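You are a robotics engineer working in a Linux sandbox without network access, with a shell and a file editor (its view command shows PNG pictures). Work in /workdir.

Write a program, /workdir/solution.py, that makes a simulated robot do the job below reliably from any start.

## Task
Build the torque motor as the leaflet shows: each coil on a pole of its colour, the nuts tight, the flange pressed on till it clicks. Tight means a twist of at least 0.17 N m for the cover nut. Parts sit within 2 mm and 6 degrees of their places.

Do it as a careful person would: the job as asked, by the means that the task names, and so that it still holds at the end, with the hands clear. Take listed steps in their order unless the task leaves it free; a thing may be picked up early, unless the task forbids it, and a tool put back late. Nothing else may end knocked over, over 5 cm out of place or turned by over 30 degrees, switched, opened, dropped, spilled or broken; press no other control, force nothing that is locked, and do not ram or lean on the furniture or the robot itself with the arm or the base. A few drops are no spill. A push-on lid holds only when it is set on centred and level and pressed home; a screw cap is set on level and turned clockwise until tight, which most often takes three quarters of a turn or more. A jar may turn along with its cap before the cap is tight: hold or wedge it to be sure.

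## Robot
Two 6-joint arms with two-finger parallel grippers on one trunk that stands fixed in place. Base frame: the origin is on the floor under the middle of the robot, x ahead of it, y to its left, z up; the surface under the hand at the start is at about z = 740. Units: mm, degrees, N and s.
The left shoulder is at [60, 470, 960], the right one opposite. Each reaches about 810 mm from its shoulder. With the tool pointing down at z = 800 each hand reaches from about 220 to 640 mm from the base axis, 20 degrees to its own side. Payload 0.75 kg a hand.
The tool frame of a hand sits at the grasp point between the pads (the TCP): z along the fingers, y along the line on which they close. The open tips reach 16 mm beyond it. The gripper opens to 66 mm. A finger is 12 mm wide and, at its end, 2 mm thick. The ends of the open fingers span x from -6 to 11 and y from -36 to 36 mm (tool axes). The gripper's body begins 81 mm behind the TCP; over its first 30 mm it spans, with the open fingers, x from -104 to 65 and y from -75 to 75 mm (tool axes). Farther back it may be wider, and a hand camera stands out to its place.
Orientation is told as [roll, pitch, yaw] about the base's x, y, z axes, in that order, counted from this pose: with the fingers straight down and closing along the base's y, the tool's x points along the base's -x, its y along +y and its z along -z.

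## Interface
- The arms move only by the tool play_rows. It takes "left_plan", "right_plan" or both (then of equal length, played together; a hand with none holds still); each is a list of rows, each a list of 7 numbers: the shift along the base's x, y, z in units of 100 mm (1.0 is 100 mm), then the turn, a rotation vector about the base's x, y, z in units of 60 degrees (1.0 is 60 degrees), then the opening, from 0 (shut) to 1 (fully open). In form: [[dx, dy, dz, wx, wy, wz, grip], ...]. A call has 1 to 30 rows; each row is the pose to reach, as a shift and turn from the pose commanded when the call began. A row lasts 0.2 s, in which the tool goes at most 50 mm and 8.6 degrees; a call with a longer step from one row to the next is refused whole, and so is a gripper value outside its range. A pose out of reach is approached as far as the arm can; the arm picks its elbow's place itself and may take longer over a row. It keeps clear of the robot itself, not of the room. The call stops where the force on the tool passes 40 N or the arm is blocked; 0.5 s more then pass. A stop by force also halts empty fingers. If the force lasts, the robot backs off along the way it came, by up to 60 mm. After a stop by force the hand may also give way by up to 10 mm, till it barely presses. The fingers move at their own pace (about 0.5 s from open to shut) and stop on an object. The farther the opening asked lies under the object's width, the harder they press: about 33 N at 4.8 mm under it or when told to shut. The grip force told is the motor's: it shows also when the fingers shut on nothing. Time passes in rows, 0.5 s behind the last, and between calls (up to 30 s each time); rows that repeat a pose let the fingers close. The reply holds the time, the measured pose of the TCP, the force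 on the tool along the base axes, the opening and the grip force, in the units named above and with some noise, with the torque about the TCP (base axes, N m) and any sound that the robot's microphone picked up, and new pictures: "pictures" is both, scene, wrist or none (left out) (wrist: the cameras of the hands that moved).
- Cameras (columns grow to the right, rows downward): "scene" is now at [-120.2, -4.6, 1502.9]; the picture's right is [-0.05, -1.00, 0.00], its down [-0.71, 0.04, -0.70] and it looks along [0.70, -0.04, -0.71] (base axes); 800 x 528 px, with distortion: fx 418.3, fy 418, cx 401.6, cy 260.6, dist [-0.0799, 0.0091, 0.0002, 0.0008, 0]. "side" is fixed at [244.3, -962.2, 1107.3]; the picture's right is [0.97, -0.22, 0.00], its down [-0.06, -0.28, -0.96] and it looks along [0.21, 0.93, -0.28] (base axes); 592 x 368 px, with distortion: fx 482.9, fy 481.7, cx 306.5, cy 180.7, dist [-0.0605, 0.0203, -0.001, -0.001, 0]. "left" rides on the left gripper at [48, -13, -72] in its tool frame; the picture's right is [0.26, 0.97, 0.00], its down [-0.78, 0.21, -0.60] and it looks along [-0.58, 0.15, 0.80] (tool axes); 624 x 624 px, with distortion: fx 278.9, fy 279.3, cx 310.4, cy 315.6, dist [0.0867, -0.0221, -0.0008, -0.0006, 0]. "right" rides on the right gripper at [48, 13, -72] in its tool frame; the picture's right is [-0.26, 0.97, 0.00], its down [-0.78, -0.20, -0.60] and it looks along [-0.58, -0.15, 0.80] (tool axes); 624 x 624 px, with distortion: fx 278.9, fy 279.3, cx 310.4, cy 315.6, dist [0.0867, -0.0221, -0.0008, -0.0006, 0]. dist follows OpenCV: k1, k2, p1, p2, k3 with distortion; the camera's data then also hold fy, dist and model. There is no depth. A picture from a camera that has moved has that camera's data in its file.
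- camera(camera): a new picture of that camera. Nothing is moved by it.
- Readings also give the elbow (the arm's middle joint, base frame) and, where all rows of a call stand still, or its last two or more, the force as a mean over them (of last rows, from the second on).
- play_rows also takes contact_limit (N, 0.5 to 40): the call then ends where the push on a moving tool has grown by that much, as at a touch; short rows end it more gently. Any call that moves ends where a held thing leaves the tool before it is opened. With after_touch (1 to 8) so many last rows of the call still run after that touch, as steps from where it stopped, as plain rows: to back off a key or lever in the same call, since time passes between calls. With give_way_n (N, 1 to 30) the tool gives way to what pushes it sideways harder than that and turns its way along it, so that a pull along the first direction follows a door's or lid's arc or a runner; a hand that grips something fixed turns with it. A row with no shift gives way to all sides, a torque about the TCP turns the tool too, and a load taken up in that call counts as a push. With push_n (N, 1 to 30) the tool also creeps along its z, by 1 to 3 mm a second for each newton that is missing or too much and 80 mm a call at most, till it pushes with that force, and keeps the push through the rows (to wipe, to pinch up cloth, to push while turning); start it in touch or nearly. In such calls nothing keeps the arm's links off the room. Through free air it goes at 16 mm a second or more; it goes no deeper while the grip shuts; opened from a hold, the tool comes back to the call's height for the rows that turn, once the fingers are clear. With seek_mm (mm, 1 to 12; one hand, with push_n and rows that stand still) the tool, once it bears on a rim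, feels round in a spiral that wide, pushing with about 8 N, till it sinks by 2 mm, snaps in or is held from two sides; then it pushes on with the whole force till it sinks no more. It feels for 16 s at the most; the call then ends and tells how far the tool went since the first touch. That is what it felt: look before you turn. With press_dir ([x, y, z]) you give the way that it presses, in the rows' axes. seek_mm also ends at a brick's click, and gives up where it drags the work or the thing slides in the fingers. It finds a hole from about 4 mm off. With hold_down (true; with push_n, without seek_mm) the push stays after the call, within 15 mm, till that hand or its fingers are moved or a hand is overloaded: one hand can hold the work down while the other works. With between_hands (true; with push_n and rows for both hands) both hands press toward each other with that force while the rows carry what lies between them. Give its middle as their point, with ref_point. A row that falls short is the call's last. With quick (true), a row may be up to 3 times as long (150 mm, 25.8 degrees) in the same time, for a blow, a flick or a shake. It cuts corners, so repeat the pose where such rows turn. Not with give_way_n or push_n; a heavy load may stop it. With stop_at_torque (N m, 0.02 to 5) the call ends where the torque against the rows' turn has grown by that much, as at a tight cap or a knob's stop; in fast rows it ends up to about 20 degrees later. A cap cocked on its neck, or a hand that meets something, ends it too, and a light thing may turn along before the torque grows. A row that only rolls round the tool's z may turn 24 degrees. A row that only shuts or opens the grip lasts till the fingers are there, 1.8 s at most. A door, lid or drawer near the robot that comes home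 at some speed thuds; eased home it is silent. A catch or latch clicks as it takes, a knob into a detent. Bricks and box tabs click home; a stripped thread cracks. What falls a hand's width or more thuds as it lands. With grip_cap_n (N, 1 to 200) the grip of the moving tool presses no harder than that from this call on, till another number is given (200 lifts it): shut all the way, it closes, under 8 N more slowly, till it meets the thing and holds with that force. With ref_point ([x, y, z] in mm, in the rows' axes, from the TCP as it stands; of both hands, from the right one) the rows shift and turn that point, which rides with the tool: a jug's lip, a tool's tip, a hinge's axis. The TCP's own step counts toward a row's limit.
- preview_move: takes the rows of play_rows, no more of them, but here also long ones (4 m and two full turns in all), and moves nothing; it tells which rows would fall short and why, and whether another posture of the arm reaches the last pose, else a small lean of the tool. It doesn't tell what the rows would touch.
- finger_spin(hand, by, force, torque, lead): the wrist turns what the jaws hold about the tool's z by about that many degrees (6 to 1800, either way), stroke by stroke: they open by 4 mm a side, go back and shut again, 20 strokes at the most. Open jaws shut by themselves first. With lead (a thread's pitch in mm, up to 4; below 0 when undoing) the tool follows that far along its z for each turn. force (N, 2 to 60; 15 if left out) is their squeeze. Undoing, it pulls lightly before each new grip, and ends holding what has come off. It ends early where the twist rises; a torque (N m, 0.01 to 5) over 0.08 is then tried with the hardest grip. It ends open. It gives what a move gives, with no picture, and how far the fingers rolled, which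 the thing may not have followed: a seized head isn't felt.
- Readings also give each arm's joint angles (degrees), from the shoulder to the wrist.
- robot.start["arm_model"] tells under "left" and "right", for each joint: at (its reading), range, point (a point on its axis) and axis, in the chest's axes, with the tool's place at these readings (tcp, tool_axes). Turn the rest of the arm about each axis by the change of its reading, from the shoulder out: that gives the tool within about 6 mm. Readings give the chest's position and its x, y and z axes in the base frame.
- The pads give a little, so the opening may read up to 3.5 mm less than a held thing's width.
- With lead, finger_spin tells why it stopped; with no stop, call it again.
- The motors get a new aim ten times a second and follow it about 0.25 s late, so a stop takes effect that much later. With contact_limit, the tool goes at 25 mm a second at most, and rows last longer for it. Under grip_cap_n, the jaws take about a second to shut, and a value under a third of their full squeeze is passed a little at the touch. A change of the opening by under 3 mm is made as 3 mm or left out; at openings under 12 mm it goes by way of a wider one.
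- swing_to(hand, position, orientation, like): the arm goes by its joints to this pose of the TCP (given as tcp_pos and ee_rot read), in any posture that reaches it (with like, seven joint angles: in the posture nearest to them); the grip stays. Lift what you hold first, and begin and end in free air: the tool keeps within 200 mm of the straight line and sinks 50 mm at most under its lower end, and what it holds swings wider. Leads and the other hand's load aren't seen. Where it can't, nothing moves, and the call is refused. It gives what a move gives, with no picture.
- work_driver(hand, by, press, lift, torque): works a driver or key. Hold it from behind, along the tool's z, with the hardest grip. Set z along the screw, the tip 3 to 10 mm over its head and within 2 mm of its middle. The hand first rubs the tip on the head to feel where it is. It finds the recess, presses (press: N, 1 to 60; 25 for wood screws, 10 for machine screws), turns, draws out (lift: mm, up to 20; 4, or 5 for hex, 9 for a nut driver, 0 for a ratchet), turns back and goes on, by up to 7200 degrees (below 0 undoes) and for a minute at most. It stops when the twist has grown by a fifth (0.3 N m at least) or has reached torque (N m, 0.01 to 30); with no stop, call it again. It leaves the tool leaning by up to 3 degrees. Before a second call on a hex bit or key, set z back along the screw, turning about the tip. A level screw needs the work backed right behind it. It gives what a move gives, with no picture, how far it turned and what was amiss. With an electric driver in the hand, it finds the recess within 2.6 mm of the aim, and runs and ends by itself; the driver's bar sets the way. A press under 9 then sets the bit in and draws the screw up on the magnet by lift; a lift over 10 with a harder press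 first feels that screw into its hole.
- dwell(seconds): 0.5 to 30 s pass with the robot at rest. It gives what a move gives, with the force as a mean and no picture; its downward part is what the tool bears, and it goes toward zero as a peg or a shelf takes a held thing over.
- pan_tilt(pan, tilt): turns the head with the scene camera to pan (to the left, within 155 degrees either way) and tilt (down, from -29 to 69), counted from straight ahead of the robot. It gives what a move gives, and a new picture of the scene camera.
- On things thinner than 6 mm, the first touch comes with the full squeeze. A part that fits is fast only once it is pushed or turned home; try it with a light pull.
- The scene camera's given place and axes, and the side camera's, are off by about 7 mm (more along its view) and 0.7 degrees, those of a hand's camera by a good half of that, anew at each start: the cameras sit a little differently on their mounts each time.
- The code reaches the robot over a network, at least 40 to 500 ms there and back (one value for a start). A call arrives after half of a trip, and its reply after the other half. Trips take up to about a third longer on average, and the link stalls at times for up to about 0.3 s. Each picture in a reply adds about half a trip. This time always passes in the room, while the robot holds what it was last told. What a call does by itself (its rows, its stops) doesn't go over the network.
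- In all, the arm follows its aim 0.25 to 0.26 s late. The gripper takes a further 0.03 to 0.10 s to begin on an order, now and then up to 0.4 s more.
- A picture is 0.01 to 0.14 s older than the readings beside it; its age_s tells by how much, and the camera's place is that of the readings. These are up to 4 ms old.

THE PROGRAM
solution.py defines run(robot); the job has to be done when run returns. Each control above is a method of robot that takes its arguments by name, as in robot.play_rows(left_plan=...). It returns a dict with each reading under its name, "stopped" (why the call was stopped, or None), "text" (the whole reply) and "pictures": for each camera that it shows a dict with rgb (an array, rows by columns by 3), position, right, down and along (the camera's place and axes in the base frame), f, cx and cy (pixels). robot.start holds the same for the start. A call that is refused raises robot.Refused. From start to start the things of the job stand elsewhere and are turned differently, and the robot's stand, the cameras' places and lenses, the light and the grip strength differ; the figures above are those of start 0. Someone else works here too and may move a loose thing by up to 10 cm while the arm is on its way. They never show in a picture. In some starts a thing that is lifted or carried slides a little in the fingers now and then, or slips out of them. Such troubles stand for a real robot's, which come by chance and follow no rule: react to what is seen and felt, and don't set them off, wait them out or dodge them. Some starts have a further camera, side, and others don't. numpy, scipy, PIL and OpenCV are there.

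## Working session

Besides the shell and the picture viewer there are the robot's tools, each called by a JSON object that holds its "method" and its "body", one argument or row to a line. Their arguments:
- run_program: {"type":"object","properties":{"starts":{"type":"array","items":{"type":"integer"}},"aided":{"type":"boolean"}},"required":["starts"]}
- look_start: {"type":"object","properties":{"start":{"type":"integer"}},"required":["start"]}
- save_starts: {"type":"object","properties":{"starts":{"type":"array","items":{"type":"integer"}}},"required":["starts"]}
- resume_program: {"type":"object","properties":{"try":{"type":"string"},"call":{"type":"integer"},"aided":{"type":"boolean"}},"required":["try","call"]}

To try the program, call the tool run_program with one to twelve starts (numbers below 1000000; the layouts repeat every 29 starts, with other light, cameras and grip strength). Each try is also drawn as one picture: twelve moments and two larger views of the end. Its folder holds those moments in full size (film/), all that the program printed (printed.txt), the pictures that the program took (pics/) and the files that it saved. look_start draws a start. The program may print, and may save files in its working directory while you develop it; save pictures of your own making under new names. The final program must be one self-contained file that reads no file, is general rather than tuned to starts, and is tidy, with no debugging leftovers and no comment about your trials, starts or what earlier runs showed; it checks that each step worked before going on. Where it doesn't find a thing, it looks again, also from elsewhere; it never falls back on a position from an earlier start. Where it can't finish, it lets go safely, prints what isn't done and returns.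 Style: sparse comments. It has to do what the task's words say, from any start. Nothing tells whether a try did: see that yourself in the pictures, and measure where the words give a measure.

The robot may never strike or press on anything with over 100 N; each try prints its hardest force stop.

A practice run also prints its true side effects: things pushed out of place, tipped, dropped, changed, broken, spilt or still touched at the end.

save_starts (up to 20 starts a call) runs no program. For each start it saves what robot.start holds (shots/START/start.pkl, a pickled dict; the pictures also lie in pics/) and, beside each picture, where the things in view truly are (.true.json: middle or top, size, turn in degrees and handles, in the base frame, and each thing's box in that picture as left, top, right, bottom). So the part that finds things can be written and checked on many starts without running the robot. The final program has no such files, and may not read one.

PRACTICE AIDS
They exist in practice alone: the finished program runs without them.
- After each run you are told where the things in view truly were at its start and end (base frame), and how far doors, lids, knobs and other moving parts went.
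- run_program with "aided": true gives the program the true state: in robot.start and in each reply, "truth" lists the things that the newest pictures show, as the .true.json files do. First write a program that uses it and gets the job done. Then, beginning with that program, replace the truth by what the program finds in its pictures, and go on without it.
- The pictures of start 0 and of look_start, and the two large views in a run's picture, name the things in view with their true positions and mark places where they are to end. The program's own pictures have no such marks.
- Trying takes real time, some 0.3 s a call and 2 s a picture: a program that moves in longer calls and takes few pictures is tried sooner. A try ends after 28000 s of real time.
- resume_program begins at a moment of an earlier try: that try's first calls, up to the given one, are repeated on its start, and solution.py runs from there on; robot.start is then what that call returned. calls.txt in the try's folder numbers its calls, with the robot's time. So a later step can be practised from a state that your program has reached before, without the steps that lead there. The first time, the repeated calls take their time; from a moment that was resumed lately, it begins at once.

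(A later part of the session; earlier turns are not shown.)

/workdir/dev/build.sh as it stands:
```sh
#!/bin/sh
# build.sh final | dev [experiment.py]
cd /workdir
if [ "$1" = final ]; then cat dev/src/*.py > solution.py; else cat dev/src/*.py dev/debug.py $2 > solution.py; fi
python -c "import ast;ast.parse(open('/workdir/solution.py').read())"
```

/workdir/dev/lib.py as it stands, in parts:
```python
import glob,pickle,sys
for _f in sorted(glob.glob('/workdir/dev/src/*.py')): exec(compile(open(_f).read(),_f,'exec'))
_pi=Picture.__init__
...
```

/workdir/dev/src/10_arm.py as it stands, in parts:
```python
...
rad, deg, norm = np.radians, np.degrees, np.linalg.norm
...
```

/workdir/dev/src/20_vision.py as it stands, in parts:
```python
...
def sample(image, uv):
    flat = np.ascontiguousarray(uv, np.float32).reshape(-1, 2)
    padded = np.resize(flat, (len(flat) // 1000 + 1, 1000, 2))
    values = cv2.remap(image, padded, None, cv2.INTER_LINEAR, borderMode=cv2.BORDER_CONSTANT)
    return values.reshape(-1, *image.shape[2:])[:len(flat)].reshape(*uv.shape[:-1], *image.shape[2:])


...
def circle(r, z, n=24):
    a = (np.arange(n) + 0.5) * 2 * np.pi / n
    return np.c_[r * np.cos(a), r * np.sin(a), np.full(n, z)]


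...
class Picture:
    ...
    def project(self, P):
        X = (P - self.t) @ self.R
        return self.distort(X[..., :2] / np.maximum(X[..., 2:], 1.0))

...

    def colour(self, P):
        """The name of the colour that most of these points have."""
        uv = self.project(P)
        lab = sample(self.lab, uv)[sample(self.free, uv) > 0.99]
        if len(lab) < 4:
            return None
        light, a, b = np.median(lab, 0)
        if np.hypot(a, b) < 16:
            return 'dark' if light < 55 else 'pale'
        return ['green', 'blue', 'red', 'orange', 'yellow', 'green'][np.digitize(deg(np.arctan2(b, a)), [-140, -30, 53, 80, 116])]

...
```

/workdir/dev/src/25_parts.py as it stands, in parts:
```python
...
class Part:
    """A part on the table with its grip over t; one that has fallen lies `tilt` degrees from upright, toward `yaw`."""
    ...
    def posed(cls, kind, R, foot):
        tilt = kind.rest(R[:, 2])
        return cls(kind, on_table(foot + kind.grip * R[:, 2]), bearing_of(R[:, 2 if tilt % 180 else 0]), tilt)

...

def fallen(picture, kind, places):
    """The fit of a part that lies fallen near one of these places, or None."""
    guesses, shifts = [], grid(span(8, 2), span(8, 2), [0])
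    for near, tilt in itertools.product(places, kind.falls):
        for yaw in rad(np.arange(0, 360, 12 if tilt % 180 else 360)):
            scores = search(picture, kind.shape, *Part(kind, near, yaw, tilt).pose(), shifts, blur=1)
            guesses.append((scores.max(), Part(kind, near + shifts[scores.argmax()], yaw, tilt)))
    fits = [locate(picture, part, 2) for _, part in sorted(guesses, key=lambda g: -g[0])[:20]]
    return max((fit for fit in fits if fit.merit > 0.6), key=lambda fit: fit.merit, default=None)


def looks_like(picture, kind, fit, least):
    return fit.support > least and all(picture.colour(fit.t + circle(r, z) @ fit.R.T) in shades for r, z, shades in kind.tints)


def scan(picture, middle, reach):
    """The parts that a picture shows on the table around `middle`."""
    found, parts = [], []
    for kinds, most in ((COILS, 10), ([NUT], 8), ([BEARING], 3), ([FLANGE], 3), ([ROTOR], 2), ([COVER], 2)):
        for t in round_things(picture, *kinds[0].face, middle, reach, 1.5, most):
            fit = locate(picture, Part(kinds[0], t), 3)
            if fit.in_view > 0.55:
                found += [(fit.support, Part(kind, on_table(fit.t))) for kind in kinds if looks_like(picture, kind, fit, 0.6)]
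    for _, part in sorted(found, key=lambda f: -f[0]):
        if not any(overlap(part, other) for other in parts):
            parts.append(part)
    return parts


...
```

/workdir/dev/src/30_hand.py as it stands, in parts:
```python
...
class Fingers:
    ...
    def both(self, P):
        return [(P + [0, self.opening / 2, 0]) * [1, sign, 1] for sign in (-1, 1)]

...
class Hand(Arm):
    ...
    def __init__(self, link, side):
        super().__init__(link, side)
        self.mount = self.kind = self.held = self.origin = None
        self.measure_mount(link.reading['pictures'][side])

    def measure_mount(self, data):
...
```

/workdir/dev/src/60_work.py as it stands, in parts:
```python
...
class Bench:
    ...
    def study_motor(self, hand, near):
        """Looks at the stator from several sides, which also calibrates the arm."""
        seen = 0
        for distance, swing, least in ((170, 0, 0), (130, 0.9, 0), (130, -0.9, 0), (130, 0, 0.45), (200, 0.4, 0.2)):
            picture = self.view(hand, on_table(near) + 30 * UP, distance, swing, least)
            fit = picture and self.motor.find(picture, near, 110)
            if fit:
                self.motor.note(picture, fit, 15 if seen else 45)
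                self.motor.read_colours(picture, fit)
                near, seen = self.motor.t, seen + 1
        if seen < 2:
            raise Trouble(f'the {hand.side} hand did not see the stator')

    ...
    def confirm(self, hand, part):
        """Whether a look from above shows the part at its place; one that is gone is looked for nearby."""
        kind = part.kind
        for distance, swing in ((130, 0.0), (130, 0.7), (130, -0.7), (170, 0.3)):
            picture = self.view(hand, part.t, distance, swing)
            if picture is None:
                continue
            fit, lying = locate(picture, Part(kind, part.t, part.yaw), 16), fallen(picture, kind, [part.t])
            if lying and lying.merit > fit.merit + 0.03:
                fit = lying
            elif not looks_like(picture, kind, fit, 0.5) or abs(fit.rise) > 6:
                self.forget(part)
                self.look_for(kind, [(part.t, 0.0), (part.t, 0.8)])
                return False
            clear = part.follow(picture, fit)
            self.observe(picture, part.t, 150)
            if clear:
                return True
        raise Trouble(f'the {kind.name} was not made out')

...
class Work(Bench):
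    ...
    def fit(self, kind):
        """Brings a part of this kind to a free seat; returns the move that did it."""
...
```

View /workdir/start0/pics/000_scene.png

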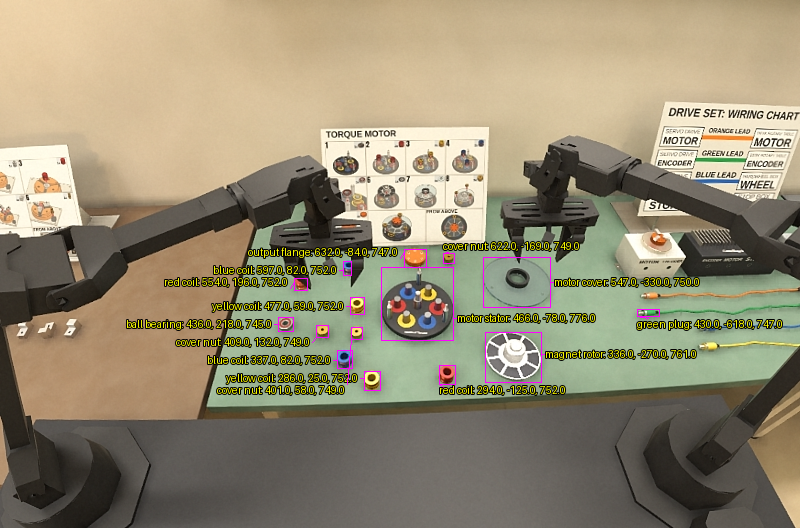

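```bash
cd /workdir; cp -r dev/src dev/src_v5; python - <<'E'
import re
def sub(f,a,b,n=1):
    p='/workdir/dev/src/'+f; s=open(p).read(); assert s.count(a)==n,(f,a,s.count(a)); open(p,'w').write(s.replace(a,b))
sub('20_vision.py','''    def colour(self, P):
        """The name of the colour that most of these points have."""
        uv = self.project(P)
        lab = sample(self.lab, uv)[sample(self.free, uv) > 0.99]
''','''    def shown(self, P):
        uv = self.project(P)
        return sample(self.lab, uv)[sample(self.free, uv) > 0.99]

    def tints(self, P):
        """The colours at these points with the brightness taken out."""
        lab = self.shown(P)
        return 70 * lab[:, 1:] / (lab[:, :1] + 16)

    def colour(self, P):
        """The name of the colour that most of these points have."""
        lab = self.shown(P)
''')
sub('25_parts.py','''def fallen(picture, kind, places):''','''def stands_free(picture, kind, fit):
    """Whether a fit is very good or has the table around it; drawings on the leaflet fail both."""
    tints = picture.tints(Part.posed(kind, fit.R, fit.t).t + circle(kind.radius + 8, 0, 48))
    return fit.support > 0.78 or np.sum(norm(tints - np.median(picture.hand.table_tints, 0), axis=1) < 5) > len(tints) / 4


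def fallen(picture, kind, places):''')
sub('25_parts.py','''    return max((fit for fit in fits if fit.merit > 0.6), key=lambda fit: fit.merit, default=None)''',
'''    fits = [fit for fit in fits if fit.merit > 0.6 and stands_free(picture, kind, fit)]
    return max(fits, key=lambda fit: fit.merit, default=None)''')
sub('25_parts.py','''            if fit.in_view > 0.55:
''','''            if fit.in_view > 0.55 and stands_free(picture, kinds[0], fit):
''')
sub('30_hand.py','''        self.mount = self.kind = self.held = self.origin = None
''','''        self.mount = self.kind = self.held = self.origin = None
        self.table_tints = []
''')
sub('60_work.py','''                near, seen = self.motor.t, seen + 1
''','''                near, seen = self.motor.t, seen + 1
                hand.table_tints += list(picture.tints(near + circle(100, 0, 48)))
''')
sub('60_work.py','''            elif not looks_like(picture, kind, fit, 0.5) or abs(fit.rise) > 6:''',
'''            elif not (looks_like(picture, kind, fit, 0.5) and stands_free(picture, kind, fit) and abs(fit.rise) < 6):''')
E
cat /tmp/exp.py; cat dev/test_plan.py | head -60
```

```text
def right_it(w,kind,near):
    for _ in range(6):
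        ps=[p for p in w.of_kind(kind) if p.tilt]
        if not ps: break
        m=w.take(ps,'never')
        trace('took',m and m.spot,[(p.t[:2],p.tilt) for p in w.of_kind(kind)],peek(w.busy))
        if m and not any(p.tilt for p in w.of_kind(kind)): w.confirm(m.hand,w.loose[-1])
def knock(w,part,tilt):
    w.confirm(w.nearest_hand(part.t),part); pl=Planner(w,part.kind)
    m=min(filter(None,[next(pl.tippings(part,h,pl.spots(part,[h])[:4],[tilt]),None) for h in w.hands]),key=lambda m:m.cost)
    w.pick(m,*w.approach(m)); w.put_down(m.hand,m.spot,m.give); trace('KNOCKED',tilt,peek(m.hand)); return w.loose[-1]
def experiment(robot):
    w=restore(robot,'025_start64',136); BASE[0]=146
    for h in w.hands: h.update(); h.aim=None
    w.add(COILS[1])
    for k,tilts in enumerate(((58.6,),(90,),(90,180))):
        p=w.of_kind(NUT)[0]
        try:
            for t in tilts: p=knock(w,p,t)
            w.forget(p); w.look_for(NUT,[(p.t+[20,30,0],0.0),(p.t,0.8)]); right_it(w,NUT,p.t)
        except Trouble: w.free_hand()
exec(open('/workdir/dev/lib.py').read())
import types,time
L=pickle.load(open('dev/layouts.pkl','rb'))
def trace(*a): print(*a)
KINDS={k.name:k for k in COILS+[BEARING,ROTOR,COVER,NUT,FLANGE]}
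for s in map(int,sys.argv[1:]):
    rng=np.random.default_rng(s)
    st=pickle.load(open(f'shots/{s%29}/start.pkl','rb')); w=Work(types.SimpleNamespace(start=st)); t0=time.time()
    if s>28:
        for h in w.hands: h.offsets=rad(rng.normal(0,1.5,6))
    m=[t for t in L[s%29] if t['name']=='motor stator'][0]; w.calibration.places.append(np.r_[m['centre'][:2],rad(m['yaw'])])
    for k in range(6): w.motor.votes[k,k%3]=1
    w.loose=[Part(KINDS[t['name']],on_table(t['centre']),rad(t['yaw'])) for t in L[s%29] if t['name'] in KINDS]
    things = [part.t + circle(part.kind.radius, 0) for part in w.loose] + [w.motor.t + circle(82, 0)]
    w.table_edge = cv2.convexHull(np.vstack(things)[:, :2].astype(np.float32))[:, 0]
    out=[f'{s}({s%29}):']
    def go(kind,parts,may):
        mv=Planner(w,kind).best(parts,may); w.busy=mv.hand; out.append(f"{kind.name.split()[-1][:2]}{mv.hand.side[0].upper()}{slant(-mv.take[:,2]):.0f}"+(f'[{mv.cost:.0f}]' if mv.cost>34 else '')+('>' if mv.spot is not None else ''))
        if mv.spot is not None: mv.part.t=mv.spot; mv.part.yaw+=heading_of(mv.give)-heading_of(mv.take)
        return mv
    try:
      for kind,n in [(k,1) for k in ORDER]:
        if kind is COVER:
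            to_come = COVER.solids(w.motor.at(COVER.seat * UP)) + [s for stud in STUDS for s in NUT.solids(w.motor.at(stud + NUT_TIGHT * UP))]
            for p in w.of_kind(NUT)+w.of_kind(FLANGE):
                if Planner(w,p.kind,to_come).ease(p)>Planner(w,p.kind).ease(p)+8: out.append('early'); go(p.kind,[p],'always')
        for _ in range(n):
            may='if easier'
            for _ in range(3):
                mv=go(kind,w.of_kind(kind),may); may='never'
                if mv.spot is None: break
            w.loose.remove(mv.part)
            if kind is NUT:
                h,l,hs=widest_stroke(w.hands,w.motor.at(mv.seat+UP*(NUT_TIGHT+NUT.grip)),w.motor.solids()); out.append(f'({h.side[0]}{deg(l):.0f}/{deg(np.ptp(hs)):.0f})')
            w.motor.fitted.append((kind,mv.seat+UP*(NUT_TIGHT if kind is NUT else kind.seat)))
    except Trouble as e: out.append(f'!!! {e}')
    print(*out,f'{time.time()-t0:.0f}s',flush=True)
```

```bash
cd /workdir; grep -H -E "TROUBLE|left the tool|confirm.*False|Error" runs/02[345]*/out.txt | cut -c6-200 | head -90
```

```text
023_start0/out.txt:[293 454s] STOPPED stopped in row 3 (right hand): the held thing left the tool; the commanded pose is now the measured one
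023_start0/out.txt:[319 507s] STOPPED stopped in row 9 (right hand): the held thing left the tool; the commanded pose is now the measured one
023_start2/out.txt:[219 371s] TROUBLE Trouble the motor is not where it was
023_start2/out.txt:[244 418s] TROUBLE Trouble the magnet rotor is not on its seat
023_start2/out.txt:[263 460s] TROUBLE Trouble the motor is not where it was
023_start2/out.txt:[288 507s] TROUBLE Trouble the magnet rotor is not on its seat
023_start2/out.txt:[307 550s] TROUBLE Trouble the motor is not where it was
023_start2/out.txt:[332 597s] TROUBLE Trouble the magnet rotor is not on its seat
023_start2/out.txt:[352 639s] TROUBLE Trouble the motor is not where it was
023_start2/out.txt:[377 686s] TROUBLE Trouble the magnet rotor is not on its seat
023_start25/out.txt:[322 486s] TROUBLE Trouble the magnet rotor does not sit well in the fingers
023_start25/out.txt:[346 533s] TROUBLE Trouble the magnet rotor is not on its seat
023_start25/out.txt:[369 577s] TROUBLE Trouble the motor is not where it was
023_start25/out.txt:[390 622s] TROUBLE Trouble the motor is not where it was
023_start25/out.txt:[411 666s] TROUBLE Trouble the motor is not where it was
023_start25/out.txt:[435 713s] TROUBLE Trouble the magnet rotor is not on its seat
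023_start25/out.txt:[456 754s] TROUBLE Trouble the motor is not where it was
023_start25/out.txt:[477 799s] TROUBLE Trouble the motor is not where it was
023_start28/out.txt:[97 176s] STOPPED stopped in row 5 (left hand): the held thing left the tool; the commanded pose is now the measured one
023_start28/out.txt:[116 209s] TROUBLE Trouble the yellow coil is not on its seat
023_start28/out.txt:[488 695s] TROUBLE Trouble the motor cover did not go on
023_start28/out.txt:[510 735s] TROUBLE Trouble the motor is not where it was
023_start3/out.txt:[273 383s] TROUBLE Trouble the motor is not where it was
023_start3/out.txt:[300 429s] TROUBLE Trouble the magnet rotor is not on its seat
023_start3/out.txt:[322 476s] TROUBLE Trouble the motor is not where it was
023_start3/out.txt:[349 523s] TROUBLE Trouble the magnet rotor is not on its seat
023_start3/out.txt:[372 571s] TROUBLE Trouble the motor is not where it was
023_start3/out.txt:[399 617s] TROUBLE Trouble the magnet rotor is not on its seat
023_start3/out.txt:[425 667s] TROUBLE Trouble the motor is not where it was
023_start3/out.txt:[452 713s] TROUBLE Trouble the magnet rotor is not on its seat
024_start30/out.txt:[235 433s] TROUBLE Trouble the fingers did not get around the blue coil
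024_start30/out.txt:[268 505s] TROUBLE Trouble the fingers did not get around the blue coil
024_start30/out.txt:[367 678s] TROUBLE Trouble the ball bearing is not on its seat
024_start30/out.txt:[438 852s] TROUBLE Trouble no ball bearing was found
024_start30/out.txt:[509 1023s] TROUBLE Trouble no ball bearing was found
024_start30/out.txt:[580 1194s] TROUBLE Trouble no ball bearing was found
024_start30/out.txt:[651 1365s] TROUBLE Trouble no ball bearing was found
024_start30/out.txt:[722 1536s] TROUBLE Trouble no ball bearing was found
024_start31/out.txt:[492 922s] TROUBLE Trouble the fingers did not get around the cover nut
024_start31/out.txt:[515 961s] TROUBLE Trouble the fingers did not get around the cover nut
024_start31/out.txt:[560 1088s] TROUBLE Trouble the cover nut could not be taken
024_start32/out.txt:[335 482s] STOPPED stopped in row 9 (left hand): the held thing left the tool; the commanded pose is now the measured one
024_start32/out.txt:[673 1297s] STOPPED stopped in row 1 (left hand): the held thing left the tool; the commanded pose is now the measured one
024_start34/out.txt:[120 208s] STOPPED stopped in row 5 (left hand): the held thing left the tool; the commanded pose is now the measured one
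024_start34/out.txt:[280 455s] TROUBLE Trouble the fingers did not get around the magnet rotor
024_start34/out.txt:[559 892s] TROUBLE Trouble the nut is not between the fingers
024_start34/out.txt:[597 970s] TROUBLE Trouble the nut is not between the fingers
024_start34/out.txt:[758 1225s] TROUBLE Trouble the motor is not where it was
024_start35/out.txt:[362 592s] TROUBLE Trouble the ball bearing could not be taken
024_start35/out.txt:[438 801s] TROUBLE Trouble the ball bearing could not be taken
024_start35/out.txt:[514 1009s] TROUBLE Trouble the ball bearing could not be taken
024_start35/out.txt:[590 1216s] TROUBLE Trouble the ball bearing could not be taken
024_start35/out.txt:[666 1424s] TROUBLE Trouble the ball bearing could not be taken
024_start35/out.txt:[742 1632s] TROUBLE Trouble the ball bearing could not be taken
024_start45/out.txt:[169 309s] STOPPED stopped in row 5 (left hand): the held thing left the tool; the commanded pose is now the measured one
024_start45/out.txt:[374 622s] TROUBLE Trouble the fingers did not get around the cover nut
024_start45/out.txt:[405 676s] TROUBLE Trouble the fingers did not get around the cover nut
024_start45/out.txt:[436 729s] TROUBLE Trouble the fingers did not get around the cover nut
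024_start45/out.txt:[466 782s] TROUBLE Trouble the fingers did not get around the cover nut
024_start45/out.txt:[497 835s] TROUBLE Trouble the fingers did not get around the cover nut
024_start45/out.txt:[528 889s] TROUBLE Trouble the fingers did not get around the cover nut
024_start54/out.txt:[512 637s] TROUBLE Trouble the motor cover did not go on
025_start44/out.txt:[82 134s] TROUBLE Trouble the red coil does not sit well in the fingers
025_start44/out.txt:[492 656s] TROUBLE Trouble the magnet rotor did not go on
025_start44/out.txt:[514 698s] TROUBLE Trouble the right hand did not see the stator
025_start44/out.txt:[531 735s] TROUBLE Trouble the right hand did not see the stator
025_start44/out.txt:[548 773s] TROUBLE Trouble the right hand did not see the stator
025_start44/out.txt:[565 810s] TROUBLE Trouble the right hand did not see the stator
025_start44/out.txt:[582 847s] TROUBLE Trouble the right hand did not see the stator
025_start49/out.txt:[175 243s] TROUBLE Trouble the yellow coil does not sit well in the fingers
025_start51/out.txt:[137 237s] TROUBLE Trouble the red coil does not sit well in the fingers
025_start51/out.txt:[196 345s] TROUBLE Trouble the red coil does not sit well in the fingers
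025_start51/out.txt:[257 445s] TROUBLE Trouble the red coil does not sit well in the fingers
025_start51/out.txt:[334 564s] TROUBLE Trouble the red coil does not sit well in the fingers
025_start51/out.txt:[737 1151s] TROUBLE Trouble the motor cover does not sit well in the fingers
025_start51/out.txt:[786 1236s] TROUBLE Trouble the motor cover does not sit well in the fingers
025_start51/out.txt:[818 1300s] STOPPED stopped in row 1 (right hand): the held thing left the tool; the commanded pose is now the measured one
025_start51/out.txt:[894 1406s] TROUBLE Trouble the motor cover does not sit well in the fingers
025_start51/out.txt:[1065 1616s] TROUBLE Trouble the motor cover did not go on
025_start51/out.txt:[1135 1734s] TROUBLE Trouble the motor cover does not sit well in the fingers
025_start52/out.txt:[94 149s] TROUBLE Trouble the red coil does not sit well in the fingers
025_start56/out.txt:[124 212s]   confirm yellow coil left False [367.74 330.36] [0. 0.]
025_start64/out.txt:[146 242s] STOPPED stopped in row 5 (left hand): the held thing left the tool; the commanded pose is now the measured one
025_start64/out.txt:[223 414s] TROUBLE Trouble no yellow coil was found
025_start64/out.txt:[298 586s] TROUBLE Trouble no yellow coil was found
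025_start64/out.txt:[373 758s] TROUBLE Trouble no yellow coil was found
025_start64/out.txt:[448 931s] TROUBLE Trouble no yellow coil was found
025_start64/out.txt:[523 1104s] TROUBLE Trouble no yellow coil was found
```

```bash
cd /workdir; dev/build.sh dev; (timeout 500 python dev/test_plan.py 15 22 11 2>&1 | cut -c1-260)
```

```text
15(15): coR22 coR40[37] coR22 coL40[35] coL34 coL28[46]> coR34 beL0[34]> beR28 roR34[49] coR34 nuL45[53] (l50/32) nuR28 (r34/104) nuR22 (r28/128) flL0[37]> flR34 6s
22(22): coL0> coR28 coL0[71]> coR45[58] coR28 coL0[85]> coR45[72] coR34 coL28[43]> coR34 beL0[37]> beR28 roR34[58] coR34 nuL40[40] (l50/56) nuR40[39] (r45/40) nuR16 (r22/136) flL0[40]> flR34 7s
11(11): coR16 coL34 coL28 coL22[41]> coR28 coR16 coL34 beL34 roR34[37] coR28 nuR34 (r45/64) nuL28 (l22/104) nuR8 (r8/200) flL40 6s
```

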